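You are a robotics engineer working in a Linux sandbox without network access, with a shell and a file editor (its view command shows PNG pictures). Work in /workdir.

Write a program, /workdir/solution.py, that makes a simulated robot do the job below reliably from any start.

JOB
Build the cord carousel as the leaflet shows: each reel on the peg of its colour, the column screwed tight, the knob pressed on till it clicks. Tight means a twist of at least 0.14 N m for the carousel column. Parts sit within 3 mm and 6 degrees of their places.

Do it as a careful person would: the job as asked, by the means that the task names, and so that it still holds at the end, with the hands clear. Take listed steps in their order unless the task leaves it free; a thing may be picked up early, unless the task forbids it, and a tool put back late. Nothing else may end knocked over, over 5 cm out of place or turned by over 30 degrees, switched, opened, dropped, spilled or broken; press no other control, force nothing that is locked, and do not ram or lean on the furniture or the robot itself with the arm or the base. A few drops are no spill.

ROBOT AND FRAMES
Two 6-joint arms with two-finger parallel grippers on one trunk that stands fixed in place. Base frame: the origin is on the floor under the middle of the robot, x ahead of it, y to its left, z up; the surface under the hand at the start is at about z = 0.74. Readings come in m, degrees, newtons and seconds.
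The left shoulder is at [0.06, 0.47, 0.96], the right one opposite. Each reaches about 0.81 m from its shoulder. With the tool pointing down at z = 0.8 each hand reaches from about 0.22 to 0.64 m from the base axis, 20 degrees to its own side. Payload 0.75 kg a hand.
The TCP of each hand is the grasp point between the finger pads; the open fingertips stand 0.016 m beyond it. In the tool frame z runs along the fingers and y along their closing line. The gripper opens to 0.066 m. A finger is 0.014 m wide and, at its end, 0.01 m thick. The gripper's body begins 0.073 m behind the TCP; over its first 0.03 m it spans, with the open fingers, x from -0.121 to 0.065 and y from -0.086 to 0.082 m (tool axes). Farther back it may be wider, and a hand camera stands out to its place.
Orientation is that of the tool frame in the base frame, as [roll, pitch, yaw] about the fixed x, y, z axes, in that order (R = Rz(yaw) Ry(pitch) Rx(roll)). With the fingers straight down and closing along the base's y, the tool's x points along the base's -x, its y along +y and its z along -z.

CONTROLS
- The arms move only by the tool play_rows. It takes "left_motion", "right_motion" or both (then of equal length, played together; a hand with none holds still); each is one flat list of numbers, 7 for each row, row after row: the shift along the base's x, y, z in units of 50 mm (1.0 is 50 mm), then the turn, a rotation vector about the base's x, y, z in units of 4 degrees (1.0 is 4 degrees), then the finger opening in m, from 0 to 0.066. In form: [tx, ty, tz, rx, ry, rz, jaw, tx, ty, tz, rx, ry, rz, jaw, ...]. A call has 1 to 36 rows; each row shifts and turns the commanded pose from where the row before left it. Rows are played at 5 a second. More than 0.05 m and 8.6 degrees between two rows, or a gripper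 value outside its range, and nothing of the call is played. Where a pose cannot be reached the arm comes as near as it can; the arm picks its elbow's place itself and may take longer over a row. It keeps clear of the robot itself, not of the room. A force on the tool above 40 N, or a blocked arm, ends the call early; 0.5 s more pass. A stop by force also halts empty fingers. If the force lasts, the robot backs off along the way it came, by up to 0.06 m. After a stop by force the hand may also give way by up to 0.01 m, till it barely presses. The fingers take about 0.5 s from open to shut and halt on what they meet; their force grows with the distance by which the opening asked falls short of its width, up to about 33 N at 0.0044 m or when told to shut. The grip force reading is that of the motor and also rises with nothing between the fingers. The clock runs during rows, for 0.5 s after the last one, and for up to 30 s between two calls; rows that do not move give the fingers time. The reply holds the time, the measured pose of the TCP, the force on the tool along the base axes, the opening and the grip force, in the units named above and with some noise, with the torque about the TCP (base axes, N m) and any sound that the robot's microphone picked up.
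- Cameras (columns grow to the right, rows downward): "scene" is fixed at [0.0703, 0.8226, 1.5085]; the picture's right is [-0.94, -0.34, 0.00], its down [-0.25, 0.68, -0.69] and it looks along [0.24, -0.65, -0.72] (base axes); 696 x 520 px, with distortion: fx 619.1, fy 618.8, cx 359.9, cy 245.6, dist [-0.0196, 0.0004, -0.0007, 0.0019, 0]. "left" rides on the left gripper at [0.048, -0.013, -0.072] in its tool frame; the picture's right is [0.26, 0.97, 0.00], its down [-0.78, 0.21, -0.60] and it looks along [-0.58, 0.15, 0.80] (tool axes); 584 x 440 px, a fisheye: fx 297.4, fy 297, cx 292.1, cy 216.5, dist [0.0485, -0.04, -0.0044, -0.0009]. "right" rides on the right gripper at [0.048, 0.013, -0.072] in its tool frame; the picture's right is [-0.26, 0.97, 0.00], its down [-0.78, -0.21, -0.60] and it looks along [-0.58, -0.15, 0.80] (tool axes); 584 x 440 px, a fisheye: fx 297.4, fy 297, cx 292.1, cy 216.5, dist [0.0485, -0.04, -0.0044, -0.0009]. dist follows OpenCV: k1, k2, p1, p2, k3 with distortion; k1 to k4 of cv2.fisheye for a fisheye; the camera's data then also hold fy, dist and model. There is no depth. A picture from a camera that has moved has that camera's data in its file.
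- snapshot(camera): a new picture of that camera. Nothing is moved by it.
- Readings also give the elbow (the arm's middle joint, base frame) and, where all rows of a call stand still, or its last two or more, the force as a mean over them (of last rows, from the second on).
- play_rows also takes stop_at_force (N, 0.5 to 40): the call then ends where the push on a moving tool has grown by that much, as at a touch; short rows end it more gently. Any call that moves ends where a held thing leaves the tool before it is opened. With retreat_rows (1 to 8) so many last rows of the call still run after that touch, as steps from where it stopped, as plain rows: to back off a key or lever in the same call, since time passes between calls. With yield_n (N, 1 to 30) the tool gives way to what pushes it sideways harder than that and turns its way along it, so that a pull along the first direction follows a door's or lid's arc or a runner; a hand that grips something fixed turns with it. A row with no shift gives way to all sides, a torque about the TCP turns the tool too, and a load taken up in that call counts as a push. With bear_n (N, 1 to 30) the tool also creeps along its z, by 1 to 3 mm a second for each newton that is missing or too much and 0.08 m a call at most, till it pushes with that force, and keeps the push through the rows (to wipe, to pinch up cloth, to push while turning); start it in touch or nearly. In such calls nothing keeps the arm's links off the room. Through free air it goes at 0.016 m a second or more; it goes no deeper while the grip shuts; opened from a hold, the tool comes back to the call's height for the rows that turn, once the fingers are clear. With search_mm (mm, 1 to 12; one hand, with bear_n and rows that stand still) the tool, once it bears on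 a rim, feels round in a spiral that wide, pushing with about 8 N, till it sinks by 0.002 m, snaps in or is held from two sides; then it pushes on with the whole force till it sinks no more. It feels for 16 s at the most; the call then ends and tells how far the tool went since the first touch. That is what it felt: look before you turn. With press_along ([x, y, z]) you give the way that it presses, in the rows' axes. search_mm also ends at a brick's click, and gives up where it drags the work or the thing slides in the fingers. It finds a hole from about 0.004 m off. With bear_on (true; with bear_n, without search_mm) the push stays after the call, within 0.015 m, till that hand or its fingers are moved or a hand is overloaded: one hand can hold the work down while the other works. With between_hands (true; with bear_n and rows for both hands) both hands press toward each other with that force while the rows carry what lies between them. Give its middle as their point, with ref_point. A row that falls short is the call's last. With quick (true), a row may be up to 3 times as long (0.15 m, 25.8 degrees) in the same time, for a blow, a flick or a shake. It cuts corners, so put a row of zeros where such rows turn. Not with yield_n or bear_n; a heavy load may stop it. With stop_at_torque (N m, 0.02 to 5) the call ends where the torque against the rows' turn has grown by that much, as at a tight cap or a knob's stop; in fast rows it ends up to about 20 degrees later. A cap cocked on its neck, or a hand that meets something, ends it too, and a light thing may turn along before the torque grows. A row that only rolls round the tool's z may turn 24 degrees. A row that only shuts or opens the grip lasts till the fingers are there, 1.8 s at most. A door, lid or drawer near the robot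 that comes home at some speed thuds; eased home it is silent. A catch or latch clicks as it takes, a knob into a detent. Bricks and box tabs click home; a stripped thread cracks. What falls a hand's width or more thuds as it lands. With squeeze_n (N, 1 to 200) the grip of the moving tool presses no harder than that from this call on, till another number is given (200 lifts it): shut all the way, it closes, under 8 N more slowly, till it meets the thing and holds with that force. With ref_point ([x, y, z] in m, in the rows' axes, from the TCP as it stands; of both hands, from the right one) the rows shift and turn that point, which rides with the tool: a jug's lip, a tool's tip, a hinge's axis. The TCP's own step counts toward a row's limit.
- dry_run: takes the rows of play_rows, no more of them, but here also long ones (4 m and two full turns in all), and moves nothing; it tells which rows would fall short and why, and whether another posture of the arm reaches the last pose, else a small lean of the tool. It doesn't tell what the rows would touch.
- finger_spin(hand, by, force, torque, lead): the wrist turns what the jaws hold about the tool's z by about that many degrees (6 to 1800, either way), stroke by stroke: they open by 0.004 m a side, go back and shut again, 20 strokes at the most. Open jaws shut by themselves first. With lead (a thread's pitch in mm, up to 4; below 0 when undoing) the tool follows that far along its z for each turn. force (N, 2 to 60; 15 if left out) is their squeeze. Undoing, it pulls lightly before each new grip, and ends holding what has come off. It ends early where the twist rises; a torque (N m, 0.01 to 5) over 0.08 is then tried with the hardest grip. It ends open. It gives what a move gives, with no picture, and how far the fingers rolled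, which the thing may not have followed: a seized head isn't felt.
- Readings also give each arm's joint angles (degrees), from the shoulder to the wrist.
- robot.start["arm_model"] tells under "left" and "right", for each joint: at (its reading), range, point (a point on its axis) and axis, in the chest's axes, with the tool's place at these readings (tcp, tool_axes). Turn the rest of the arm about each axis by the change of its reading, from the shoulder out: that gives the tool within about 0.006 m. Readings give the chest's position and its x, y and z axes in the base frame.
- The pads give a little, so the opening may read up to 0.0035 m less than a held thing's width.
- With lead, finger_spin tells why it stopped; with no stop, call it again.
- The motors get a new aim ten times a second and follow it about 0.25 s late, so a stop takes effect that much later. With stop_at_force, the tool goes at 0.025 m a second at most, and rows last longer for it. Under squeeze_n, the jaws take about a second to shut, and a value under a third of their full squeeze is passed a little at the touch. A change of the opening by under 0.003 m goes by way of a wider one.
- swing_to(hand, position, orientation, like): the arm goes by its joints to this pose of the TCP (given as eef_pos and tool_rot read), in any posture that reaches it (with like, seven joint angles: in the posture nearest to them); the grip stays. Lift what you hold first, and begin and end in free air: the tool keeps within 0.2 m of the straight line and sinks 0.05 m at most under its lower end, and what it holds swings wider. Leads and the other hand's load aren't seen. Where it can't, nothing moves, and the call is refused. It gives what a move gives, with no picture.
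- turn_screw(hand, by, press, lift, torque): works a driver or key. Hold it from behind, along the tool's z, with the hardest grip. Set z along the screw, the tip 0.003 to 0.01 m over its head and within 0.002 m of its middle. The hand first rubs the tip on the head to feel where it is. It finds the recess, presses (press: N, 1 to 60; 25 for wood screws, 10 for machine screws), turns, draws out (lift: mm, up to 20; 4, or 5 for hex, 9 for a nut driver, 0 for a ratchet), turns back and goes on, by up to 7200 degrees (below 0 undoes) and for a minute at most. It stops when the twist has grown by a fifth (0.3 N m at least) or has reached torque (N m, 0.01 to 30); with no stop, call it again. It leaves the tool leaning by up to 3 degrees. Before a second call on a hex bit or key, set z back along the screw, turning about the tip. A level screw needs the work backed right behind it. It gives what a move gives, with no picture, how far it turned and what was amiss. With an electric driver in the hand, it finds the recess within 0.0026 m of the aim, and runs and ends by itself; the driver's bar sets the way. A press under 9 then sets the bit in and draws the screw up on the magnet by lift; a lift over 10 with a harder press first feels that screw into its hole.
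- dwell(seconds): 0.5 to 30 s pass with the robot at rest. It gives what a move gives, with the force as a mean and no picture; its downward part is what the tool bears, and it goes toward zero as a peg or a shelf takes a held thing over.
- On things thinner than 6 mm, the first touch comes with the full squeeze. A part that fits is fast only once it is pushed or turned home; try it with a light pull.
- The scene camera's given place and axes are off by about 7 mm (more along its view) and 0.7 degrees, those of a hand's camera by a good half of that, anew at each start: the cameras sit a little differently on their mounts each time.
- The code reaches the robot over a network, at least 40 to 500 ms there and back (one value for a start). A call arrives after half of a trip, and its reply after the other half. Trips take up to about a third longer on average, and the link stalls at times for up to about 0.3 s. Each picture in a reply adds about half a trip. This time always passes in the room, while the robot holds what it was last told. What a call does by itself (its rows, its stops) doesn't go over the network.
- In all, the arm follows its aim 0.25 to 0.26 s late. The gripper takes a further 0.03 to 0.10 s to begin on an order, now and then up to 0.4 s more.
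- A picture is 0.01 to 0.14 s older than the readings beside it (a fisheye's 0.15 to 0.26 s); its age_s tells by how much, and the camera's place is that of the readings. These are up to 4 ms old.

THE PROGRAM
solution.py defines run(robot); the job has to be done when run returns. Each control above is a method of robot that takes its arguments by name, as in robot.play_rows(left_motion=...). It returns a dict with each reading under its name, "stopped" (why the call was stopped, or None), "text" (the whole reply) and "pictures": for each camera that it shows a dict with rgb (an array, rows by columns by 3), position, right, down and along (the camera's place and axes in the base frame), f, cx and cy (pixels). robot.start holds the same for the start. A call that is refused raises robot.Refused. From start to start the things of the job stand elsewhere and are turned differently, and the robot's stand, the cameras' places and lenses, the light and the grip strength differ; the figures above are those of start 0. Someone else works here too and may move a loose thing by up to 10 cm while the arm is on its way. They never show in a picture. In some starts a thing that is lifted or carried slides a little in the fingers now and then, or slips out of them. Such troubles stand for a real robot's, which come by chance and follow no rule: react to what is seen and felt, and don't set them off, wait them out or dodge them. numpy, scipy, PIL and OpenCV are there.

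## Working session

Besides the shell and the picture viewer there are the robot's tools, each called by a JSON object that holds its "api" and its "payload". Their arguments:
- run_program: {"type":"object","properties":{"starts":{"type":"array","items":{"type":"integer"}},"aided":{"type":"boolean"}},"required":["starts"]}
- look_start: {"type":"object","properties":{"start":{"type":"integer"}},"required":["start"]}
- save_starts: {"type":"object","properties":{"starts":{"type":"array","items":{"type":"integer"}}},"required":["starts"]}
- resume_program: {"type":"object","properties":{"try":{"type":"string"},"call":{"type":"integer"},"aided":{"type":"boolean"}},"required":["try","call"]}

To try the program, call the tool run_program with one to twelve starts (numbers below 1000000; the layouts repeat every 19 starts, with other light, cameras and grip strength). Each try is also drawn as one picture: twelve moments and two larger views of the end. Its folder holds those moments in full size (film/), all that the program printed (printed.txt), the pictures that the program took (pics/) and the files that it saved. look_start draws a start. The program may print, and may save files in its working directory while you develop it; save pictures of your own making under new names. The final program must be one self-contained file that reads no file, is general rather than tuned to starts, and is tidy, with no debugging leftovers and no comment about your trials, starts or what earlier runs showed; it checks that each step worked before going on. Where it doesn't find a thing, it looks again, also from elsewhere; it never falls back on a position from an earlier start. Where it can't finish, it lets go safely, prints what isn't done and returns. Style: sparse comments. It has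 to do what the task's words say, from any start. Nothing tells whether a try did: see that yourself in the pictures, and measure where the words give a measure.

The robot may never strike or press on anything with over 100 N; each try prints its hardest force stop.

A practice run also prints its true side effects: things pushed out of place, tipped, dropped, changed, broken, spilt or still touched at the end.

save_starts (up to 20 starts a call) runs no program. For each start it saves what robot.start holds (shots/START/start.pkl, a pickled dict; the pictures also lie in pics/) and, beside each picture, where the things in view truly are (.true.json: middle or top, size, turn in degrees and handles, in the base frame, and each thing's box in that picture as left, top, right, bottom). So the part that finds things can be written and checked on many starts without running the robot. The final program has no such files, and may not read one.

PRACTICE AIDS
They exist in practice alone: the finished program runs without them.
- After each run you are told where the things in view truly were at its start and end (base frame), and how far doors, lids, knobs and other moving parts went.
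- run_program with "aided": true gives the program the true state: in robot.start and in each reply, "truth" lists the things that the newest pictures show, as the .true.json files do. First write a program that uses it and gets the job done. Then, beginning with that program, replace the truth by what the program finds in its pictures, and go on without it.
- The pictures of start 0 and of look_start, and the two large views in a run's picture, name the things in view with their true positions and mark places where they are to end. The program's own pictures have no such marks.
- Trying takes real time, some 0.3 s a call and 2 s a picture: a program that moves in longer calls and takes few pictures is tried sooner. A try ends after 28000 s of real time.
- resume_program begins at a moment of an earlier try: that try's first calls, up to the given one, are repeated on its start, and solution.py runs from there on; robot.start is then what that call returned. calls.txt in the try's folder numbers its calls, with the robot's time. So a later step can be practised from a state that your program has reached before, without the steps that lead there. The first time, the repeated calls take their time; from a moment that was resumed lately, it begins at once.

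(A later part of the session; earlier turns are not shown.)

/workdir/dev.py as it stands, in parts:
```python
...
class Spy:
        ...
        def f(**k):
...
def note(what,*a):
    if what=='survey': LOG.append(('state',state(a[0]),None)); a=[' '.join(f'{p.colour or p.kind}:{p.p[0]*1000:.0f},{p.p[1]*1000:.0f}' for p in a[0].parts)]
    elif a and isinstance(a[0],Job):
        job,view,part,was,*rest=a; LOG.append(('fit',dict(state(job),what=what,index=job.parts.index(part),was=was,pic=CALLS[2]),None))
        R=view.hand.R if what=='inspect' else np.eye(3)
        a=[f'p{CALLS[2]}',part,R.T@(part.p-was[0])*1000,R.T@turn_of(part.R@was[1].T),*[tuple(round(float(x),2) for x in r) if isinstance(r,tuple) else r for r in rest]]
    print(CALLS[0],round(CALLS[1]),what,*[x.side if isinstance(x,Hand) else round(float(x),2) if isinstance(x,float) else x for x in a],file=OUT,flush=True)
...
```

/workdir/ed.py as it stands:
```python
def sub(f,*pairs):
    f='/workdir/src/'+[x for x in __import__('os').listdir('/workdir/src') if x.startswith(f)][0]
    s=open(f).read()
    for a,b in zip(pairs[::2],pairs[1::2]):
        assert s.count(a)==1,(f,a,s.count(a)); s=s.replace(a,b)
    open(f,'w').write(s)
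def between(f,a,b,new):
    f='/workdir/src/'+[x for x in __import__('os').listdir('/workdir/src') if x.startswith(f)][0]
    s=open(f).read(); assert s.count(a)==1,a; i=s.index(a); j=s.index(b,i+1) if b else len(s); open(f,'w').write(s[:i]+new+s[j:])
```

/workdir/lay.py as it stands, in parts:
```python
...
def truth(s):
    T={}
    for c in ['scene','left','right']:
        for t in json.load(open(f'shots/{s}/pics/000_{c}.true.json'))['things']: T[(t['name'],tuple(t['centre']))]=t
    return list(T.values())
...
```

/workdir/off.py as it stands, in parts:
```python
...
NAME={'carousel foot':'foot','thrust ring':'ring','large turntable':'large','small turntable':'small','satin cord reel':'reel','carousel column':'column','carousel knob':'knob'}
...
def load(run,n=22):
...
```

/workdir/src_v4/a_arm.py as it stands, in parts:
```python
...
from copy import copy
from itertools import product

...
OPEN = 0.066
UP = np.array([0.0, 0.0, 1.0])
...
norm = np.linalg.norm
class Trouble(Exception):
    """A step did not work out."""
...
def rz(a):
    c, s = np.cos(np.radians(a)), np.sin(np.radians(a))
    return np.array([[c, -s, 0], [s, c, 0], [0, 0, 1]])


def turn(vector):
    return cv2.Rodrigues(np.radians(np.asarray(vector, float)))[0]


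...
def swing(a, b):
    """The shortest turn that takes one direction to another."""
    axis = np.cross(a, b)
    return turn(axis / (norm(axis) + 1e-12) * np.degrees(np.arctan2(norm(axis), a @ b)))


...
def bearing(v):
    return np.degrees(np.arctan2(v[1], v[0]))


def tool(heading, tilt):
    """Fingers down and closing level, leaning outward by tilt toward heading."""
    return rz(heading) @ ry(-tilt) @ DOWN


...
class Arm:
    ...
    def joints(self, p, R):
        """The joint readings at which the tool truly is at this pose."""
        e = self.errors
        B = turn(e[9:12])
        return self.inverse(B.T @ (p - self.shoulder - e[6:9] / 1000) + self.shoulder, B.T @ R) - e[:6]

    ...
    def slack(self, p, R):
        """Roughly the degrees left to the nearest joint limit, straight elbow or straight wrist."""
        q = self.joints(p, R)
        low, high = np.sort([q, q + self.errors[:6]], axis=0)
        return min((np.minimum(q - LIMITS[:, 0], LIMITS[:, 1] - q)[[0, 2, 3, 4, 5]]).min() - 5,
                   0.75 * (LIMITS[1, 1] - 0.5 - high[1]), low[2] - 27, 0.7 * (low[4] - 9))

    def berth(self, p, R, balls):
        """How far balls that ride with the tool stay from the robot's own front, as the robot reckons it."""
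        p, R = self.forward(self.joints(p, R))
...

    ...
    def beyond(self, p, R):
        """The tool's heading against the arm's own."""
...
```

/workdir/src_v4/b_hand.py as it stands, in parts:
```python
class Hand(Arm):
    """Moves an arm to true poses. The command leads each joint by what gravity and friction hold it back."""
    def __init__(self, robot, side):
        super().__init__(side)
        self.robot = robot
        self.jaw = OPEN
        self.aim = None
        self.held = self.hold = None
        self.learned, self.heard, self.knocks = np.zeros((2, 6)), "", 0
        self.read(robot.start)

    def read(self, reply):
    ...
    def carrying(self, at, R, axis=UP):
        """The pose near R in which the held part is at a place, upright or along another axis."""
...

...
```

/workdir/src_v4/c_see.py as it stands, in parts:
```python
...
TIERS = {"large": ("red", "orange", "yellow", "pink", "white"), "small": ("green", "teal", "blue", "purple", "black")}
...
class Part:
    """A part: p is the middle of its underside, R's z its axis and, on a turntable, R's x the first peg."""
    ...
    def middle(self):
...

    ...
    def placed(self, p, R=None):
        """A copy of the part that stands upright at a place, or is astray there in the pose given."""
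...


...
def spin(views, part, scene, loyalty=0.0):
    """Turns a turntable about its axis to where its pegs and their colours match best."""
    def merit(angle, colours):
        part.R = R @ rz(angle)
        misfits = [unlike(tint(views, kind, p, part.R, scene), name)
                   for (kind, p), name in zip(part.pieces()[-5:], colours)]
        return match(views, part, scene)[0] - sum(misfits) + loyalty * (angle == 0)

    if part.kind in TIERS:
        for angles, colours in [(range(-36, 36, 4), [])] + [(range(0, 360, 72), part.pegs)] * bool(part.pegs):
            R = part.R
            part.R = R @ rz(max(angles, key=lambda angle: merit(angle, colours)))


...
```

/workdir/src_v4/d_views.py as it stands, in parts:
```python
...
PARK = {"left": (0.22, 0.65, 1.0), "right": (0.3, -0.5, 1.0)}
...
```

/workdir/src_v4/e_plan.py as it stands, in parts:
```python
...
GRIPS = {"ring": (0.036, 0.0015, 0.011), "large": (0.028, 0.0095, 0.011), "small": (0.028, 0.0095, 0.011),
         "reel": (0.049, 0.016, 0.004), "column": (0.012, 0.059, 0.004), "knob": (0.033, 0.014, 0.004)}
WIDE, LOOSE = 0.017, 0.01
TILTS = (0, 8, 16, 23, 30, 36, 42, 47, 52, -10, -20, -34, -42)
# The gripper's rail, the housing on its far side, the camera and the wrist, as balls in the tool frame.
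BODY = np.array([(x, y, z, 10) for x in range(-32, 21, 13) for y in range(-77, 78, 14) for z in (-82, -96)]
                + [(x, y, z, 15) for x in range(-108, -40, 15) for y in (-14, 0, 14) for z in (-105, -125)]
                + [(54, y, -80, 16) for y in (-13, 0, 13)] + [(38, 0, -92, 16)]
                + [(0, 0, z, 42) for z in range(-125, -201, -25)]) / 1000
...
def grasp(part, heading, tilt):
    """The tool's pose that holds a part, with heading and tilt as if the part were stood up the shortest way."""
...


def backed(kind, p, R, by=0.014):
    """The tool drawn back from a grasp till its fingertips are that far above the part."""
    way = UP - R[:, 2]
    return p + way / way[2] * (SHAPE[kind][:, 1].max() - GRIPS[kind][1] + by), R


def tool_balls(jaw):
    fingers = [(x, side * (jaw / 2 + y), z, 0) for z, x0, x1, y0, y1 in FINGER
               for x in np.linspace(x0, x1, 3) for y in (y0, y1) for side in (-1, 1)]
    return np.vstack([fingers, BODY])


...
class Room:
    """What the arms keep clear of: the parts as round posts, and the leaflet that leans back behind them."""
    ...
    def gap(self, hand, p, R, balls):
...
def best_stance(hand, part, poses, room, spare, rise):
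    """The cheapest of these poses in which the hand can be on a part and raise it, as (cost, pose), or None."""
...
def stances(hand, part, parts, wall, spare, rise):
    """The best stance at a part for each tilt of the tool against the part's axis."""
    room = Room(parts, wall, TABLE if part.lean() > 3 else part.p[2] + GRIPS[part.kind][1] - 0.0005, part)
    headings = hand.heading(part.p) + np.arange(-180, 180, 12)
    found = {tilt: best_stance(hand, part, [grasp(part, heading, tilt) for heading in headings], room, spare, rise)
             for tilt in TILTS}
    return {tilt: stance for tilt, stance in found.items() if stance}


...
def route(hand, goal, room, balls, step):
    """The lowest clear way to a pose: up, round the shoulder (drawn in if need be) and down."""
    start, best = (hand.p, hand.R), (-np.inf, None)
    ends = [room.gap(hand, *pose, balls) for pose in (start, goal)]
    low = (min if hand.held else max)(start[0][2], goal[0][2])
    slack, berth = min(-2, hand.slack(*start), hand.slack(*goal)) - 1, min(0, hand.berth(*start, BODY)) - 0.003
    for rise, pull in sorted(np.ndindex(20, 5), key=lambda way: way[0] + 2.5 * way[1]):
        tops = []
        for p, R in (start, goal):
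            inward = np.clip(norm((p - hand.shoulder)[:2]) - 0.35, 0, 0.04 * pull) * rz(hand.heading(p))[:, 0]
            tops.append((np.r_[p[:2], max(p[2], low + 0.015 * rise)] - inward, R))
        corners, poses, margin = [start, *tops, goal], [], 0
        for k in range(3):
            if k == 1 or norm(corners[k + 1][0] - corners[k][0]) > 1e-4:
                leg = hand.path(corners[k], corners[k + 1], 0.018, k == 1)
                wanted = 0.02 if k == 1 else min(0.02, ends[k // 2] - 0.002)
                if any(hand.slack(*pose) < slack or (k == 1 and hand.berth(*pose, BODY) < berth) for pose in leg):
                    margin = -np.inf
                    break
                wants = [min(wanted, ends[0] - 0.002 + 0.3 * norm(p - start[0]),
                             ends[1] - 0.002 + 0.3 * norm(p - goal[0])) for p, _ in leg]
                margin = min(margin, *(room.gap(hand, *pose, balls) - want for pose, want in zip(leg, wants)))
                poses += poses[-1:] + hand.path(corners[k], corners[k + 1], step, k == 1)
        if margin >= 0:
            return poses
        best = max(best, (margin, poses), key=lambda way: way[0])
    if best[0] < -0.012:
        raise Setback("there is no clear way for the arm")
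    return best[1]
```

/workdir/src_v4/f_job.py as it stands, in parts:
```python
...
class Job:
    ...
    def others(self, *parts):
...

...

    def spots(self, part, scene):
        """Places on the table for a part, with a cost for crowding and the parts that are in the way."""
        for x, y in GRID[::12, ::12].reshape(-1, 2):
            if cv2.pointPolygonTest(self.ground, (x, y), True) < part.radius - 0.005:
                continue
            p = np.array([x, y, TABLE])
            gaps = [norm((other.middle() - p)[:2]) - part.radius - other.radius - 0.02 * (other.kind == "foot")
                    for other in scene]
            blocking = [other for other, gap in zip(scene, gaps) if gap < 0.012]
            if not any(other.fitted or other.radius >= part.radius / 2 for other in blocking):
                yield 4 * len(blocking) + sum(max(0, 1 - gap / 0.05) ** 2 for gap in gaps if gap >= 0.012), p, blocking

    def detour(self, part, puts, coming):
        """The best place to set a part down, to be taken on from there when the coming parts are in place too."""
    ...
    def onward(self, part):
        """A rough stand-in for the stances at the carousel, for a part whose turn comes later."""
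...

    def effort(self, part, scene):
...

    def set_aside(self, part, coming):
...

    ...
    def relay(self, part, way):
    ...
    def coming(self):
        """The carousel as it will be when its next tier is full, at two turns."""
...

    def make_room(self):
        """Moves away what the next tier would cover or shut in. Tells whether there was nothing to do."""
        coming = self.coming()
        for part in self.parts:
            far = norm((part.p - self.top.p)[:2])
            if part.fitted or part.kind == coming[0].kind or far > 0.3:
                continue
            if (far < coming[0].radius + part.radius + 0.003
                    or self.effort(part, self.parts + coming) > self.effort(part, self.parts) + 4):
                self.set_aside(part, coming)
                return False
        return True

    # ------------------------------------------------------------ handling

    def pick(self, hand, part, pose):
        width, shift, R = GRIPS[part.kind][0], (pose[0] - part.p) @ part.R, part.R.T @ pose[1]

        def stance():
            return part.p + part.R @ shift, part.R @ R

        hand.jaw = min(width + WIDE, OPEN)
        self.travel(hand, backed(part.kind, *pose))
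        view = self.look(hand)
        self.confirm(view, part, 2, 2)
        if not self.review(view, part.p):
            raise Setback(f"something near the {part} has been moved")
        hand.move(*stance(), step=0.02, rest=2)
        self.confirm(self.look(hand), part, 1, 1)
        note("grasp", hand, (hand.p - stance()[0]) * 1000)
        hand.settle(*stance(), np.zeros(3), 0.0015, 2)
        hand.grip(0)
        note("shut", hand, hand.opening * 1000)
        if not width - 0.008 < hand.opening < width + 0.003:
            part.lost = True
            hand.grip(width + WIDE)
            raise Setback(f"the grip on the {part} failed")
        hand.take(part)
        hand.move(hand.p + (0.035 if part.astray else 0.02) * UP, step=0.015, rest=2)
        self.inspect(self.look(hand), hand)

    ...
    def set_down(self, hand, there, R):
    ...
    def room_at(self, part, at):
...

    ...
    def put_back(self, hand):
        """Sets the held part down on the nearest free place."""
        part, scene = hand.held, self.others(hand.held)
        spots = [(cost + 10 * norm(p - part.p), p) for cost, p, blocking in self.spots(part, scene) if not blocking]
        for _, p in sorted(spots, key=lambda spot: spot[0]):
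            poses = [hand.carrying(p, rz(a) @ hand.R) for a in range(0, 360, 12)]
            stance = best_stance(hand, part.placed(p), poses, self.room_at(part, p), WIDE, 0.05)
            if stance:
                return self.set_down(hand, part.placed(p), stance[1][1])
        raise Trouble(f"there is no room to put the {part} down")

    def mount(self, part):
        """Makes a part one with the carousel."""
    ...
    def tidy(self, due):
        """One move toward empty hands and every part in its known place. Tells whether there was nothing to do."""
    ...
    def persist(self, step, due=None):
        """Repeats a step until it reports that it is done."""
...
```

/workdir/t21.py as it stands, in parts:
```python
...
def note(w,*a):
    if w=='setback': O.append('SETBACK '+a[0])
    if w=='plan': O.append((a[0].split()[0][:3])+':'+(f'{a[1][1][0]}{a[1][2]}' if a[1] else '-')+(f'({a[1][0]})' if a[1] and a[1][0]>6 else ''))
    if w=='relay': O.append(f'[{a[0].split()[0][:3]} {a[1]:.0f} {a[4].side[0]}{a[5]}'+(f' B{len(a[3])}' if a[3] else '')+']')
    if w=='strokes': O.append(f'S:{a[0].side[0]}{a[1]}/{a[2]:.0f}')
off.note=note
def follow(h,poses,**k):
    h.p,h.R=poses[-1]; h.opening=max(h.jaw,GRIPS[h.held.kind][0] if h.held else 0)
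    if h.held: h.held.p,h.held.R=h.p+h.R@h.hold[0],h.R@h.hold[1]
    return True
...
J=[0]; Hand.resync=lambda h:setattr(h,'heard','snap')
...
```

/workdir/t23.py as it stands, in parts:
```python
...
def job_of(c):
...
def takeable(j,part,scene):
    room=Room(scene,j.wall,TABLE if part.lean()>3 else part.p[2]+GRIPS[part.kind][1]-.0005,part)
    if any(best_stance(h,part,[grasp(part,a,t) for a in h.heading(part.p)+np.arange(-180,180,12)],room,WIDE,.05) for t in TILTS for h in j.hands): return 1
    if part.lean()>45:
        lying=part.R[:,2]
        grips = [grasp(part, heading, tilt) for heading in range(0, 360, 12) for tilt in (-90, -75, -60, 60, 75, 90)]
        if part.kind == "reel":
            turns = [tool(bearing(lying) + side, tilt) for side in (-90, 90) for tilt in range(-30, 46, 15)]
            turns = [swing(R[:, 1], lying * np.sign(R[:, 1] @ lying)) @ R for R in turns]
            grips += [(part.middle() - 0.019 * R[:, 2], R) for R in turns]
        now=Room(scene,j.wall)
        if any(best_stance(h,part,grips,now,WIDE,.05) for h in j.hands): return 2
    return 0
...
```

```bash
cd /workdir; cat ed.py; grep -n "def lay" -A32 src/f_job.py | grep -n "note" ; python - <<'E'
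from ed import *
sub('f', """        grips = [grasp(part, heading, tilt) for heading in range(0, 360, 12) for tilt in (-90, -75, -60, 60, 75, 90)]
""", """        grips = [grasp(part, heading, side * tilt)
                 for heading, side, tilt in product(range(0, 360, 10), (-1, 1), range(45, 136, 15))]
""")
E
cat > t25.py <<'E'
__name__='x'; exec(open('t23.py').read())
def grip(h,j,**k):
    h.jaw=h.opening=min(j,OPEN); h.heard='snap'
    if j==0:
        q=min([p for p in J[0].parts if not p.fitted],key=lambda p:norm((p.middle()-h.p)[:2])); h.opening=GRIPS[q.kind][0]-.0015
Hand.grip=grip
n0=off.note
C=pickle.load(open(f'cases{sys.argv[1]}.pkl','rb')); idx=[i for i,c in enumerate(C) if c['part']['astray']][int(sys.argv[2])::int(sys.argv[3])] if len(sys.argv)<5 else map(int,sys.argv[4:])
for i in idx:
    c=C[i]; j,part=job_of(c); O=[]; t=time.time(); head=f"{i} s{c['s']} {part} {(part.middle()[:2]*1000).round()} rel {((part.middle()-j.top.p)[:2]*1000).round()} {round(bearing(part.R[:,2]))} {j.top.kind}{len(j.top.loaded)}"
    for h in j.hands: p=np.array(PARK[h.side]); h.p,h.R=p,tool(h.heading(p),0)
    try: j.persist(lambda:True)
    except Trouble as e: O.append('TROUBLE '+str(e))
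    print(head,round(time.time()-t),*O,flush=True)
E
export OMP_NUM_THREADS=1; python t25.py 0 0 4 > m1.txt 2>&1 & python t25.py 1 0 4 > m2.txt 2>&1; wait; wc -l m1.txt m2.txt; grep -h -E "TROUBLE|SETBACK|Error" m1.txt m2.txt | cut -c1-200
```

```text
def sub(f,*pairs):
    f='/workdir/src/'+[x for x in __import__('os').listdir('/workdir/src') if x.startswith(f)][0]
    s=open(f).read()
    for a,b in zip(pairs[::2],pairs[1::2]):
        assert s.count(a)==1,(f,a,s.count(a)); s=s.replace(a,b)
    open(f,'w').write(s)
def between(f,a,b,new):
    f='/workdir/src/'+[x for x in __import__('os').listdir('/workdir/src') if x.startswith(f)][0]
    s=open(f).read(); assert s.count(a)==1,a; i=s.index(a); j=s.index(b,i+1) if b else len(s); open(f,'w').write(s[:i]+new+s[j:])
21:348-                    note("lay", str(part), hand, p * 1000, beyond)
Still running in the background as job /tmp/bash_jobs.1000/21876217eb0b (pid 2704).
```

```bash
cd /workdir; wc -l m1.txt m2.txt; grep -h -E "TROUBLE|SETBACK|Error" m1.txt m2.txt | cut -c1-200; tail -n5 m1.txt | cut -c1-150
```

```text
   62 m1.txt
   81 m2.txt
  143 total
376 s8 orange reel [400. 403.] rel [ 40. 351.] 153 large1 201 [ora 11 l47] SETBACK there is no clear way for the arm [ora 11 l47] SETBACK there is no clear way for the arm [ora 11 l47] SETBACK there i
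432 s8 knob [266. -20.] rel [-94. -72.] 104 small5 1 TROUBLE there is no way to move the knob
474 s10 column [491. 156.] rel [131. 106.] -157 large5 7 TROUBLE there is no way to move the column
46 s1 column [639.  15.] rel [215. -67.] 98 large5 2 TROUBLE there is no way to move the column
88 s1 knob [665. 190.] rel [241. 108.] -89 small5 1 TROUBLE there is no way to move the knob
213 s5 column [266. 247.] rel [-144.  147.] 165 large5 3 TROUBLE there is no way to move the column
340 s7 knob [641.  81.] rel [232. -77.] 39 small5 1 TROUBLE there is no way to move the knob
472 s11 column [539. 106.] rel [187. -52.] -9 large5 3 TROUBLE there is no way to move the column
455 s10 orange reel [304. 174.] rel [-56. 124.] -40 large1 8 [ora 10 l-42]
460 s10 yellow reel [334. 225.] rel [-26. 175.] 48 large2 11 [yel 10 l-42]
464 s10 pink reel [ 348. -308.] rel [ -12. -358.] -76 large3 5 [pin 14 r-42]
474 s10 column [491. 156.] rel [131. 106.] -157 large5 7 TROUBLE there is no way to move the column
486 s10 teal reel [498. 163.] rel [138. 113.] 170 small1 14 [tea 11 l-42]
```

```bash
cd /workdir; kill -- -$(cat /tmp/bash_jobs.1000/21876217eb0b/pid); cp m1.txt m1a.txt; cp m2.txt m2a.txt; cat > t26.py <<'E'
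exec(open('t25.py').read().split("n0=off.note")[0])
C=pickle.load(open(f'cases{sys.argv[1]}.pkl','rb'))
r0=off.route
def route2(hand,goal,room,balls,step):
    try: return r0(hand,goal,room,balls,step)
    except Setback:
        for p,R in ((hand.p,hand.R),goal): print(hand.side,hand.held,p,hand.joints(p,R).round(),round(hand.slack(p,R),1),round(hand.berth(p,R,BODY),3),round(room.gap(hand,p,R,balls),3),[round(hand.slack(p+z*UP,R),1) for z in (.02,.04,.06,.08,.1,.12)])
        raise Trouble('x')
off.route=route2
for i in map(int,sys.argv[2:]):
    c=C[i]; j,part=job_of(c); O=[]
    for h in j.hands: p=np.array(PARK[h.side]); h.p,h.R=p,tool(h.heading(p),0)
    grips = [grasp(part, heading, side * tilt) for heading, side, tilt in product(range(0, 360, 10), (-1, 1), range(45, 136, 15))]
    for name,scene in (('all',j.parts),('fitted',[q for q in j.parts if q.fitted or q is part]),('fitted only',[q for q in j.parts if q.fitted])):
        print(i,part,name,[(h.side,r and (round(r[0],1),round(np.degrees(np.arccos(-r[1][1][2,2]))),round(h.beyond(*r[1])))) for h in j.hands for r in [best_stance(h,part,grips,Room(scene,j.wall),WIDE,.05)]],j.effort(part,scene))
    try: j.persist(lambda:True)
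    except Trouble as e: O.append('TROUBLE '+str(e))
    print(*O)
E
export OMP_NUM_THREADS=1; python t26.py 0 376 474 & python t26.py 1 213 472 46 > m2.txt; wait; cat m2.txt
```

```text
376 orange reel all [('left', (np.float64(0.1), 3, -15)), ('right', None)] inf
376 orange reel fitted [('left', (np.float64(0.1), 3, -15)), ('right', None)] 6.7286923180078615
376 orange reel fitted only [('left', (np.float64(0.1), 3, -15)), ('right', None)] 6.208862590172563
left None [0.22 0.65 1.  ] [-47. -20. 125.   1.  83.   0.] 38.2 0.037 0.266 [np.float64(34.2), np.float64(30.2), np.float64(26.4), np.float64(22.6), np.float64(18.8), np.float64(15.1)]
left None [0.42 0.39 0.81] [ 19.  47.  81.  -9. 102.  -5.] 16.7 0.224 0.021 [np.float64(16.3), np.float64(13.9), np.float64(11.4), np.float64(8.7), np.float64(5.9), np.float64(3.1)]
[ora 11 l47] TROUBLE x
474 column all [('left', None), ('right', None)] inf
474 column fitted [('left', (np.float64(4.1), 20, 62)), ('right', None)] inf
474 column fitted only [('left', (np.float64(0.8), 6, 60)), ('right', None)] inf
TROUBLE there is no way to move the column
213 column all [('left', None), ('right', None)] inf
213 column fitted [('left', None), ('right', None)] inf
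213 column fitted only [('left', (np.float64(1.3), 21, 34)), ('right', None)] inf
TROUBLE there is no way to move the column
472 column all [('left', None), ('right', None)] inf
472 column fitted [('left', None), ('right', None)] inf
472 column fitted only [('left', (np.float64(1.2), 20, 27)), ('right', None)] inf
TROUBLE there is no way to move the column
46 column all [('left', None), ('right', None)] inf
46 column fitted [('left', None), ('right', None)] inf
46 column fitted only [('left', None), ('right', None)] inf
TROUBLE there is no way to move the column
```

```bash
cd /workdir; cat > t27.py <<'E'
from off import *
from lay import truth
for s in range(19):
    P=[(NAME[t['name']],np.array(t['centre'][:2])) for t in truth(s) if t['name'] in NAME]; f=P[0][1]; k=0; out=[]
    for kind,p in P[1:]:
        name=kind
        if kind=='reel': name=(TIERS['large']+TIERS['small'])[k]; k+=1
        if p[0]<f[0] and abs(p[1]-f[1])<.1: out.append(f'{name}({p[0]*1000:.0f},{(p[1]-f[1])*1000:.0f})')
    print(s,(f*1000).round(),*out)
E
python t27.py; sed -n '/def unblock/,/def coming/p' src/f_job.py; grep -n "GRIPS\[.*\]\[0\]\|best_stance(" src/*.py
```

```text
0 [386. 118.] green(260,-36) blue(261,43)
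1 [424.  82.] ring(297,-81)
2 [299. -31.]
3 [423. 195.] orange(260,4)
4 [362.  34.] column(241,79)
5 [410. 100.] ring(293,-14) orange(275,60)
6 [410.  50.] white(263,-40)
7 [409. 158.] orange(262,95) black(236,-86)
8 [360.  52.] orange(233,79)
9 [460.  50.] ring(331,-9)
10 [360.  50.] white(235,87)
11 [352. 158.]
12 [396. 136.] red(240,61)
13 [378. -25.]
14 [460. 150.] red(339,-81)
15 [410. 150.] white(287,4)
16 [373.  -4.] column(247,-25)
17 [492.  17.] green(356,-53) column(326,85)
18 [369.  90.] white(235,39) blue(234,-50)
    def unblock(self, part, coming):
        """Moves away a neighbour that keeps the hands from a part."""
        for other in sorted(self.others(part), key=lambda other: norm(other.p - part.p))[:6]:
            if not other.fitted and self.effort(part, self.others(other)) < self.effort(part, self.parts):
                zone = Part("large", part.p)
                zone.fitted = True
                way = self.detour(other, self.onward(other), coming + [zone])
                if way:
                    return self.relay(other, way)
        raise Trouble(f"there is no way to move the {part}")

    def relay(self, part, way):
        _, there, blocking, (_, hand, tilt, take, put) = way
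        note("relay", str(part), round(way[0], 1), there.p * 1000, [str(b) for b in blocking], hand, tilt)
        if blocking:
            there.fitted = True
            return self.set_aside(blocking[0], [there] + self.coming())
        self.pick(hand, part, take)
        self.set_down(hand, there, put[1])

    def rescue(self, part):
        """One move toward standing a part that is astray on the table again."""
        coming = self.coming()
        way = self.detour(part, self.onward(part), coming)
        if part.kind in TWO_ENDED and part.lean() > 60:
            part.flip()
            other = self.detour(part, self.onward(part), coming)
            if other and (not way or other[0] < way[0]):
                way = other
            else:
                part.flip()
        if way:
            self.relay(part, way)
        elif not self.lay(part):
            self.unblock(part, coming)

    def lay(self, part):
        """Moves a lying part to an open place where it can be stood up. Tells whether there is one."""
        scene, lying = self.others(part), part.R[:, 2]
        grips = [grasp(part, heading, side * tilt)
                 for heading, side, tilt in product(range(0, 360, 10), (-1, 1), range(45, 136, 15))]
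        if part.kind == "reel":
            turns = [tool(bearing(lying) + side, tilt) for side in (-90, 90) for tilt in range(-30, 46, 15)]
            turns = [swing(R[:, 1], lying * np.sign(R[:, 1] @ lying)) @ R for R in turns]
            grips += [(part.middle() - 0.019 * R[:, 2], R) for R in turns]
        now, then = Room(self.others(), self.wall), Room(scene, self.wall)
        takes = [(best_stance(hand, part, grips, now, WIDE, 0.05), hand) for hand in self.hands]
        for (_, take), hand in sorted([option for option in takes if option[0]], key=lambda option: option[0][0]):
            spots = [(cost + 10 * abs(norm((p - hand.shoulder)[:2]) - 0.45) + 2 * norm(p - part.p), p)
                     for cost, p, blocking in self.spots(part, scene) if not blocking]
            for (_, p), beyond in product(sorted(spots, key=lambda spot: spot[0])[:30], (0, 180, 40, -40, 140, -140)):
                axis = rz(hand.heading(p) + beyond)[:, 0]
                Z = rz(bearing(axis) - bearing(lying))
                Z = swing(Z @ lying, axis) @ Z
                there = part.placed(p + part.radius * UP - part.height / 2 * axis, Z @ part.R)
                put = there.p + Z @ (take[0] - part.p), Z @ take[1]
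                if best_stance(hand, there, [put], then, WIDE, 0.05) and self.effort(there, scene) < 7:
                    note("lay", str(part), hand, p * 1000, beyond)
                    self.pick(hand, part, take)
                    self.set_down(hand, there, put[1])
                    return True
        return False

    def coming(self):
src/b_hand.py:75:        if self.held and (self.opening < GRIPS[self.held.kind][0] / 2 or "left the tool" in str(why)):
src/e_plan.py:81:def best_stance(hand, part, poses, room, spare, rise):
src/e_plan.py:83:    best, balls = (np.inf, None), tool_balls(GRIPS[part.kind][0] + spare)
src/e_plan.py:105:    found = {tilt: best_stance(hand, part, [grasp(part, heading, tilt) for heading in headings], room, spare, rise)
src/f_job.py:338:        takes = [(best_stance(hand, part, grips, now, WIDE, 0.05), hand) for hand in self.hands]
src/f_job.py:348:                if best_stance(hand, there, [put], then, WIDE, 0.05) and self.effort(there, scene) < 7:
src/f_job.py:379:        width, shift, R = GRIPS[part.kind][0], (pose[0] - part.p) @ part.R, part.R.T @ pose[1]
src/f_job.py:407:        hand.grip(GRIPS[part.kind][0] + LOOSE)
src/f_job.py:520:            stance = best_stance(hand, part.placed(p), poses, self.room_at(part, p), WIDE, 0.05)
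```

```bash
cd /workdir; python - <<'E'
from ed import *
sub('a', "from itertools import product", "from itertools import combinations, product")
sub('b', "self.opening < GRIPS[self.held.kind][0] / 2", "self.opening < self.width / 2",
 "        self.held = self.hold = None\n", "        self.held = self.hold = self.width = None\n")
sub('e', "WIDE, LOOSE = 0.017, 0.01\n", """# Where a part that lies on its side can be held across: the height along its axis and the width there.
GIRTHS = {"ring": [(0.005, 0.036)], "reel": [(0.023, 0.049)], "column": [(0.066, 0.012), (0.02, 0.032)],
          "knob": [(0.024, 0.033)]}
WIDE, LOOSE = 0.017, 0.01
""",
'''def backed(kind, p, R, by=0.014):''', '''def grabs(part):
    """All ways to hold a part that lies on its side, across it or by its ends, as (width, poses)."""
    axis = part.R[:, 2]
    turns = [swing(UP, axis) @ tool(heading, side * tilt)
             for heading, side, tilt in product(range(0, 360, 10), (-1, 1), range(45, 136, 15))]
    ways = [(width, [(part.p + height * axis - R @ [0.0015, 0, 0.004], R) for R in turns])
            for height, width in GIRTHS.get(part.kind, ())]
    if part.kind in ("reel", "knob"):
        turns = [tool(bearing(axis) + side, tilt) for side in (-90, 90) for tilt in range(-50, 51, 10)]
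        turns = [swing(R[:, 1], axis * np.sign(R[:, 1] @ axis)) @ R for R in turns]
        ways.append((part.height + 0.003, [(part.middle() - (part.radius - 0.0055) * R[:, 2], R) for R in turns]))
    return ways


def backed(kind, p, R, by=0.014):''',
"def best_stance(hand, part, poses, room, spare, rise):", "def best_stance(hand, part, poses, room, jaw, rise):",
"tool_balls(GRIPS[part.kind][0] + spare)", "tool_balls(jaw)",
"""    headings = hand.heading(part.p) + np.arange(-180, 180, 12)
""", """    headings, jaw = hand.heading(part.p) + np.arange(-180, 180, 12), GRIPS[part.kind][0] + spare
""",
"for heading in headings], room, spare, rise)", "for heading in headings], room, jaw, rise)",
"""    low = (min if hand.held else max)(start[0][2], goal[0][2])
""", """    level, least = (min(start[0][2], goal[0][2]), 0) if hand.held else (max(start[0][2], goal[0][2]), -12)
""",
"sorted(np.ndindex(20, 5), key=lambda way: way[0] + 2.5 * way[1])", "sorted(product(range(least, 20), range(5)), key=lambda way: abs(way[0] + 2) - 4 * min(np.sign(way[0]), 0) + 2.5 * way[1])",
"low + 0.015 * rise", "level + 0.015 * rise")
sub('e', "sorted(product(range(least, 20), range(5)), key=lambda way: abs(way[0] + 2) - 4 * min(np.sign(way[0]), 0) + 2.5 * way[1]):", "ways:",
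"    for rise, pull in ways:", """    ways = sorted(product(range(least, 20), range(5)), key=lambda way: abs(way[0]) + 8 * (way[0] < 0) + 2.5 * way[1])
    for rise, pull in ways:""")
between('f', "    def unblock(self", "    def relay(self", '''    def grab(self, part, scene):
        """The cheapest way to take a part that is astray just anyhow, as (cost, hand, pose, width)."""
        room, best = Room(scene, self.wall), (np.inf, None, None, None)
        for hand, (width, poses) in product(self.hands, grabs(part) if part.astray else ()):
            stance = best_stance(hand, part, poses, room, width + WIDE, 0.05)
            if stance and stance[0] < best[0]:
                best = stance[0], hand, stance[1], width
        return best

    def unblock(self, part, coming):
        """Moves away a neighbour that, alone or with others, keeps the hands from a part."""
        def effort(*gone):
            scene = self.others(*gone)
            return min(self.effort(part, scene), 20 + self.grab(part, scene)[0])

        near = sorted((other for other in self.others(part) if not other.fitted), key=lambda o: norm(o.p - part.p))[:5]
        zone, now = Part("large", part.p), effort()
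        zone.fitted = True
        for group in [group for count in (1, 2, 5) for group in combinations(near, count)] or [near]:
            way = group and effort(*group) < now and self.detour(group[0], self.onward(group[0]), coming + [zone])
            if way:
                return self.relay(group[0], way)
        raise Trouble(f"there is no way to move the {part}")

''')
between('f', "        if way:\n            self.relay(part, way)\n        elif not self.lay", "    def coming(self", '''        if way:
            return self.relay(part, way)
        _, hand, pose, width = self.grab(part, self.others())
        if not hand:
            return self.unblock(part, coming)
        self.pick(hand, part, pose, width)
        self.lay(hand)

    def lay(self, hand):
        """Lays the held part on its side at an open place where it can be stood up."""
        part, scene = hand.held, self.others(hand.held)
        room = Room(scene, self.wall)
        spots = [(cost + 10 * abs(norm((p - hand.shoulder)[:2]) - 0.45) + 2 * norm(p - part.p), p)
                 for cost, p, blocking in self.spots(part, scene) if not blocking]
        for (_, p), beyond in product(sorted(spots, key=lambda spot: spot[0])[:30], (0, 180, 40, -40, 140, -140)):
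            axis = rz(hand.heading(p) + beyond)[:, 0]
            there = part.placed(p + part.radius * UP - part.height / 2 * axis, swing(part.R[:, 2], axis) @ part.R)
            poses = [hand.carrying(there.p, turn(roll * axis) @ there.R @ hand.hold[1].T, axis)
                     for roll in range(0, 360, 10)]
            stance = best_stance(hand, there, poses, room, hand.width + WIDE, 0.05)
            if stance and self.effort(there, scene) < 7:
                note("lay", str(part), hand, p * 1000, beyond)
                return self.set_down(hand, there, stance[1][1])
        raise Trouble(f"there is no room to put the {part} down")

''')
sub('f', """    def pick(self, hand, part, pose):
        width, shift, R = GRIPS[part.kind][0], (pose[0] - part.p) @ part.R, part.R.T @ pose[1]
""", """    def pick(self, hand, part, pose, width=None):
        hand.width = width = width or GRIPS[part.kind][0]
        shift, R = (pose[0] - part.p) @ part.R, part.R.T @ pose[1]
""",
"hand.grip(GRIPS[part.kind][0] + LOOSE)", "hand.grip(hand.width + LOOSE)",
"self.room_at(part, p), WIDE, 0.05)", "self.room_at(part, p), hand.width + WIDE, 0.05)",
"""        raise Trouble(f"there is no room to put the {part} down")

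    def mount""", """        self.lay(hand)

    def mount""",
'''    def spots(self, part, scene):''', '''    def cramped(self, p):
        """Whether a place is in the narrow strip between the robot and the carousel."""
        return p[0] < min(0.28, self.top.p[0]) and abs(p[1] - self.top.p[1]) < 0.11

    def spots(self, part, scene):''',
"(x, y), True) < part.radius - 0.005:", "(x, y), True) < part.radius - 0.005 or self.cramped((x, y)):",
"""                self.set_aside(part, coming)
                return False
        return True
""", """                self.set_aside(part, coming)
                return False
            way = self.cramped(part.p) and self.detour(part, self.onward(part), coming)
            if way:
                self.relay(part, way)
                return False
        return True
""")
E
sed -n '/def put_back/,/def mount/p' src/f_job.py; sed -n '/^def route/,/^$/p' src/e_plan.py
```

```text
    def put_back(self, hand):
        """Sets the held part down on the nearest free place."""
        part, scene = hand.held, self.others(hand.held)
        spots = [(cost + 10 * norm(p - part.p), p) for cost, p, blocking in self.spots(part, scene) if not blocking]
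        for _, p in sorted(spots, key=lambda spot: spot[0]):
            poses = [hand.carrying(p, rz(a) @ hand.R) for a in range(0, 360, 12)]
            stance = best_stance(hand, part.placed(p), poses, self.room_at(part, p), hand.width + WIDE, 0.05)
            if stance:
                return self.set_down(hand, part.placed(p), stance[1][1])
        self.lay(hand)

    def mount(self, part):
def route(hand, goal, room, balls, step):
    """The lowest clear way to a pose: up, round the shoulder (drawn in if need be) and down."""
    start, best = (hand.p, hand.R), (-np.inf, None)
    ends = [room.gap(hand, *pose, balls) for pose in (start, goal)]
    level, least = (min(start[0][2], goal[0][2]), 0) if hand.held else (max(start[0][2], goal[0][2]), -12)
    slack, berth = min(-2, hand.slack(*start), hand.slack(*goal)) - 1, min(0, hand.berth(*start, BODY)) - 0.003
    ways = sorted(product(range(least, 20), range(5)), key=lambda way: abs(way[0]) + 8 * (way[0] < 0) + 2.5 * way[1])
    for rise, pull in ways:
        tops = []
        for p, R in (start, goal):
            inward = np.clip(norm((p - hand.shoulder)[:2]) - 0.35, 0, 0.04 * pull) * rz(hand.heading(p))[:, 0]
            tops.append((np.r_[p[:2], max(p[2], level + 0.015 * rise)] - inward, R))
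        corners, poses, margin = [start, *tops, goal], [], 0
        for k in range(3):
            if k == 1 or norm(corners[k + 1][0] - corners[k][0]) > 1e-4:
                leg = hand.path(corners[k], corners[k + 1], 0.018, k == 1)
                wanted = 0.02 if k == 1 else min(0.02, ends[k // 2] - 0.002)
                if any(hand.slack(*pose) < slack or (k == 1 and hand.berth(*pose, BODY) < berth) for pose in leg):
                    margin = -np.inf
                    break
                wants = [min(wanted, ends[0] - 0.002 + 0.3 * norm(p - start[0]),
                             ends[1] - 0.002 + 0.3 * norm(p - goal[0])) for p, _ in leg]
                margin = min(margin, *(room.gap(hand, *pose, balls) - want for pose, want in zip(leg, wants)))
                poses += poses[-1:] + hand.path(corners[k], corners[k + 1], step, k == 1)
        if margin >= 0:
            return poses
        best = max(best, (margin, poses), key=lambda way: way[0])
    if best[0] < -0.012:
        raise Setback("there is no clear way for the arm")
    return best[1]
```

```bash
cd /workdir; python - <<'E'
from ed import *
sub('f', "        for group in [group for count in (1, 2, 5) for group in combinations(near, count)] or [near]:\n", "        for group in [*combinations(near, 1), *combinations(near, 2), near]:\n",
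"""        self.lay(hand)

    def mount""", """        if part.kind in TIERS:
            raise Trouble(f"there is no room to put the {part} down")
        self.lay(hand)

    def mount""")
E
sed -i "s/    if w=='strokes'/    if w=='lay': O.append(f'<lay {a[1].side[0]} w{a[1].width*1000:.0f} {a[3]}>')\n    if w=='strokes'/" t21.py
sed -i "s/h.opening=max(h.jaw,GRIPS\[h.held.kind\]\[0\] if h.held else 0)/h.opening=max(h.jaw,h.width if h.held else 0)/" t21.py
sed -i "s/h.opening=GRIPS\[q.kind\]\[0\]-.0015/h.opening=h.width-.0015/" t21.py t25.py
export OMP_NUM_THREADS=1; python t25.py 0 0 0 376 474 7 46 92 95 218 223 309 403 424 434 436 476 484 503 539 562 597 673 691 693 > m1.txt 2>&1 & python t25.py 1 0 0 46 88 213 340 472 > m2.txt 2>&1; wait;  cut -c1-220 m1.txt m2.txt
```

```text
376 s8 orange reel [400. 403.] rel [ 40. 351.] 153 large1 4 [ora 11 l47]
474 s10 column [491. 156.] rel [131. 106.] -157 large5 6 <lay l w32 180> [col 10 l-42]
7 s0 red reel [216.  -8.] rel [-170. -126.] -151 large0 26 TROUBLE there is no room to put the red reel down
46 s0 green reel [229.  -3.] rel [-157. -121.] 153 large5 7 <lay l w49 180> [gre 11 l-42]
92 s0 knob [509. 172.] rel [123.  54.] -147 small5 12 <lay l w33 180> [kno 11 l-42]
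95 s0 knob [571.  81.] rel [185. -37.] 155 small5 2 TROUBLE there is no way to move the knob
218 s4 column [214.  26.] rel [-148.   -8.] -27 large5 8 <lay l w12 40> [col 13 l52]
223 s4 column [208. 405.] rel [-154.  371.] 164 large5 3 <lay l w32 180> [col 10 l-42]
309 s6 column [258. 254.] rel [-152.  204.] -148 large5 3 <lay l w32 -140> [col 10 l-42]
403 s8 green reel [291. -77.] rel [ -69. -129.] 66 small0 28 <lay r w49 40> [gre 13 r-42]
424 s8 purple reel [240. 244.] rel [-120.  192.] -162 small3 13 [pur 13 l47]
434 s8 knob [539.  47.] rel [179.  -5.] -110 small5 23 <lay l w45 180> [kno 13 l-42]
436 s8 knob [586.  22.] rel [226. -30.] 37 small5 18 <lay l w45 180> [kno 13 l-42]
476 s10 column [494. 100.] rel [134.  50.] -118 large5 9 <lay l w32 -40> [col 14 l52]
484 s10 green reel [533.  90.] rel [173.  40.] -89 small0 4 [gre 11 l-42]
503 s10 purple reel [215. 275.] rel [-145.  225.] 154 small3 8 [pur 12 l47]
539 s12 yellow reel [214. 536.] rel [-182.  400.] 172 large2 16 <lay l w49 -140> [yel 11 l-42]
562 s12 column [592. 122.] rel [196. -14.] -91 large5 8 <lay l w32 40> [col 12 l52]
597 s12 knob [544. 181.] rel [148.  45.] -87 small5 24 <lay l w45 0> <lay l w33 0> <lay l w33 0> <lay l w33 0> <lay l w33 0> <lay l w33 0> <lay l w33 0> <lay l w33 0> <lay l w33 0> <lay l w33 0> <lay l w33 0> <lay l w33 
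673 s14 purple reel [422. 288.] rel [-38. 138.] -126 small3 7 [pur 12 l47]
691 s14 knob [572. 236.] rel [112.  86.] -137 small5 18 <lay l w33 180> [kno 11 l-42]
693 s14 knob [529. 249.] rel [69. 99.] 156 small5 18 <lay l w45 180> [kno 11 l-42]
46 s1 column [639.  15.] rel [215. -67.] 98 large5 15 TROUBLE there is no way to move the column
88 s1 knob [665. 190.] rel [241. 108.] -89 small5 26 <lay l w45 0> <lay l w33 0> <lay l w33 0> <lay l w33 0> <lay l w33 0> <lay l w33 0> <lay l w33 0> <lay l w33 0> <lay l w33 0> <lay l w33 0> <lay l w33 0> <lay l w33 0>
213 s5 column [266. 247.] rel [-144.  147.] 165 large5 7 <lay l w32 -140> [col 11 l-42]
340 s7 knob [641.  81.] rel [232. -77.] 39 small5 1 TROUBLE there is no way to move the knob
472 s11 column [539. 106.] rel [187. -52.] -9 large5 7 <lay l w32 40> [col 13 l52]
```

```bash
cd /workdir; cat > t28.py <<'E'
exec(open('t25.py').read().split("n0=off.note")[0])
C=pickle.load(open(f'cases{sys.argv[1]}.pkl','rb'))
for i in map(int,sys.argv[2:]):
    c=C[i]; j,part=job_of(c); O=[]
    for h in j.hands: p=np.array(PARK[h.side]); h.p,h.R=p,tool(h.heading(p),0)
    j.tidy(None); print(O,part.p,part.R[:,2])
    W=j.ways(part,j.others())
    for h in W: print(h.side,{t:(round(c,1),round(np.degrees(np.arccos(-s[1][2,2]))),round(h.beyond(*s))) for t,(c,s) in W[h].items()})
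    print(j.detour(part,j.onward(part),j.coming()))
    sp=[(p,b) for _,p,b in j.spots(part,j.others(part)+j.coming())]; print(len(sp))
    for p,b in sp[::len(sp)//25]:
        there=part.placed(p); w=j.ways(there,j.others(part)+j.coming()+[there]); print((p*1000).round(),len(b),{h.side:list(w[h]) for h in w})
E
export OMP_NUM_THREADS=1; python t28.py 0 597 | cut -c1-200
```

```text
['<lay l w45 0>'] [0.46 0.32 0.76] [ 0.93 -0.36  0.  ]
left {}
right {}
None
614
[246. -16. 740.] 0 {'left': [0, 8, 16, 23, 30, 36, -10, -20], 'right': [23, 30, 36, 42, 47, 52, -10, -20, -34, -42]}
[264. 380. 740.] 0 {'left': [0, 8, 16, 23, 30, 36, 42, 47, 52, -10, -20, -34, -42], 'right': []}
[282. 344. 740.] 0 {'left': [0, 8, 16, 23, 30, 36, 42, 47, 52, -10, -20, -34, -42], 'right': []}
[300. 290. 740.] 0 {'left': [0, 8, 16, 23, 30, 36, 42, 47, 52, -10, -20, -34, -42], 'right': []}
[318. 236. 740.] 0 {'left': [36, 42, 47, 52, -34, -42], 'right': []}
[336. -70. 740.] 0 {'left': [8, 16, 23, 30, 36, 42, 47, 52, -10, -20], 'right': [0, 8, 16, 23, 30, 36, 42, 47, 52, -10, -20, -34, -42]}
[ 354. -214.  740.] 0 {'left': [], 'right': [0, 8, 16, 23, 30, 36, 42, 47, 52, -10, -20, -34, -42]}
[354. 470. 740.] 0 {'left': [0, 8, 16, 23, 30, 36, 42, 47, 52, -10, -20, -34, -42], 'right': []}
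[372. 326. 740.] 0 {'left': [0, 8, 16, 23, 30, 36, 42, 47, 52, -10, -20, -34, -42], 'right': []}
[390. -70. 740.] 0 {'left': [16, 23, 30, 36, 42, 47, 52, -34, -42], 'right': [0, 8, 16, 23, 30, 36, 42, 47, 52, -10, -20, -34, -42]}
[ 408. -214.  740.] 0 {'left': [], 'right': [0, 8, 16, 23, 30, 36, 42, 47, 52, -10, -20, -34, -42]}
[408. 470. 740.] 0 {'left': [0, 8, 16, 23, 30, 36, 42, 47, 52, -10, -20, -34, -42], 'right': []}
[426. 326. 740.] 0 {'left': [0, 8, 16, 23, 30, 36, 42, 47, 52, -10, -20, -34, -42], 'right': []}
[444. -34. 740.] 0 {'left': [], 'right': [0, 8, 16, 23, 30, 36, 42, 47, 52, -10, -20, -34, -42]}
[ 462. -160.  740.] 0 {'left': [], 'right': [0, 8, 16, 23, 30, 36, 42, 47, 52, -10, -20, -34, -42]}
[462. 488. 740.] 0 {'left': [0, 8, 16, 23, 30, 36, 42, 47, 52, -10, -20, -34, -42], 'right': []}
[480. 326. 740.] 0 {'left': [0, 8, 16, 23, 30, 36, 42, 47, 52, -10, -20, -34, -42], 'right': []}
[498.   2. 740.] 0 {'left': [], 'right': [16, 23, 30, 36, 42, 47, 52]}
[ 516. -160.  740.] 0 {'left': [], 'right': [0, 8, 16, 23, 30, 36, 42, 47, 52, -10, -20, -34, -42]}
[516. 344. 740.] 0 {'left': [0, 8, 16, 23, 30, 36, 42, 47, 52, -10, -20, -34, -42], 'right': []}
[534.  92. 740.] 0 {'left': [], 'right': []}
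[552. -88. 740.] 0 {'left': [], 'right': [8, 16, 23, 30, 36, 42, 47, 52, -20, -34, -42]}
[552. 344. 740.] 0 {'left': [0, 8, 16, 23, 30, 36, 42, 47, 52, -10, -20, -34, -42], 'right': []}
[570. 272. 740.] 0 {'left': [0, 8, 16, 23, 30, 36, 42, 47, 52, -10, -20, -34, -42], 'right': []}
[588. 272. 740.] 0 {'left': [0, 8, 16, 23, 30, 36, 42, 47, 52, -10, -20, -34, -42], 'right': []}
[606. 362. 740.] 0 {'left': [0, 8, 16, 23, 30, 36, 42, 47, 52, -10, -20, -34, -42], 'right': []}
```

```bash
cd /workdir; python - <<'E'
from ed import *
between('f', "    def lay(self, hand):", "    def coming(self", '''    def lay(self, hand):
        """Lays the held part on its side at an open place where it can be stood up."""
        part, scene = hand.held, self.others(hand.held)
        room, best = Room(scene, self.wall), (np.inf, None, None)
        spots = [(cost + 10 * abs(norm((p - hand.shoulder)[:2]) - 0.45) + 2 * norm(p - part.p), p)
                 for cost, p, blocking in self.spots(part, scene) if not blocking and norm((p - part.p)[:2]) > 0.05]
        for beyond, (_, p) in product((180, 140, -140, 0, 40, -40), sorted(spots, key=lambda spot: spot[0])[:40:2]):
            axis = rz(hand.heading(p) + beyond)[:, 0]
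            there = part.placed(p + (part.radius - 0.001) * UP - part.height / 2 * axis,
                                swing(part.R[:, 2], axis) @ part.R)
            poses = [hand.carrying(there.p, turn(roll * axis) @ there.R @ hand.hold[1].T, axis)
                     for roll in range(0, 360, 10)]
            stance = best_stance(hand, there, poses, room, hand.width + WIDE, 0.05)
            if stance:
                cost = min(self.effort(there, scene), 20 + stance[0])
                best = min(best, (cost, there, stance[1][1]), key=lambda option: option[0])
                if cost < 7:
                    break
        if not best[1]:
            raise Trouble(f"there is no room to put the {part} down")
        note("lay", str(part), hand, best[1].p * 1000, f"{beyond}/{best[0]:.0f}")
        self.set_down(hand, *best[1:])

''')
E
export OMP_NUM_THREADS=1; python t25.py 0 0 0 474 7 46 92 218 223 309 403 434 436 476 > m1.txt 2>&1 & (python t25.py 1 0 0 88 213 472; python t25.py 0 0 0 539 562 597 691 693) > m2.txt 2>&1; wait;  cut -c1-220 m1.txt m2.txt
```

```text
474 s10 column [491. 156.] rel [131. 106.] -157 large5 6 <lay l w32 180/6> [col 10 l-42]
7 s0 red reel [216.  -8.] rel [-170. -126.] -151 large0 34 <lay r w49 -40/7> [red 17 r-42]
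46 s0 green reel [229.  -3.] rel [-157. -121.] 153 large5 5 <lay l w49 180/6> [gre 11 l-42]
92 s0 knob [509. 172.] rel [123.  54.] -147 small5 13 <lay l w33 180/6> [kno 11 l-42]
218 s4 column [214.  26.] rel [-148.   -8.] -27 large5 12 <lay l w12 0/5> [col 13 l52]
223 s4 column [208. 405.] rel [-154.  371.] 164 large5 3 <lay l w32 180/6> [col 10 l-42]
309 s6 column [258. 254.] rel [-152.  204.] -148 large5 4 <lay l w32 180/6> [col 11 l-42]
403 s8 green reel [291. -77.] rel [ -69. -129.] 66 small0 30 <lay r w49 0/5> [gre 13 r-42]
434 s8 knob [539.  47.] rel [179.  -5.] -110 small5 26 <lay l w45 180/6> [kno 13 l-42]
436 s8 knob [586.  22.] rel [226. -30.] 37 small5 20 <lay l w45 180/6> [kno 13 l-42]
476 s10 column [494. 100.] rel [134.  50.] -118 large5 11 <lay l w32 0/5> [col 13 l52]
88 s1 knob [665. 190.] rel [241. 108.] -89 small5 18 <lay l w45 180/6> [kno 11 l-42]
213 s5 column [266. 247.] rel [-144.  147.] 165 large5 7 <lay l w32 180/6> [col 11 l-42]
472 s11 column [539. 106.] rel [187. -52.] -9 large5 11 <lay l w32 0/6> [col 14 l52]
539 s12 yellow reel [214. 536.] rel [-182.  400.] 172 large2 10 <lay l w49 180/6> [yel 11 l-42]
562 s12 column [592. 122.] rel [196. -14.] -91 large5 13 <lay l w32 0/7> [col 15 l52]
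597 s12 knob [544. 181.] rel [148.  45.] -87 small5 12 <lay l w45 180/6> [kno 11 l-42]
691 s14 knob [572. 236.] rel [112.  86.] -137 small5 18 <lay l w33 180/7> [kno 11 l-42]
693 s14 knob [529. 249.] rel [69. 99.] 156 small5 18 <lay l w45 180/7> [kno 11 l-42]
```

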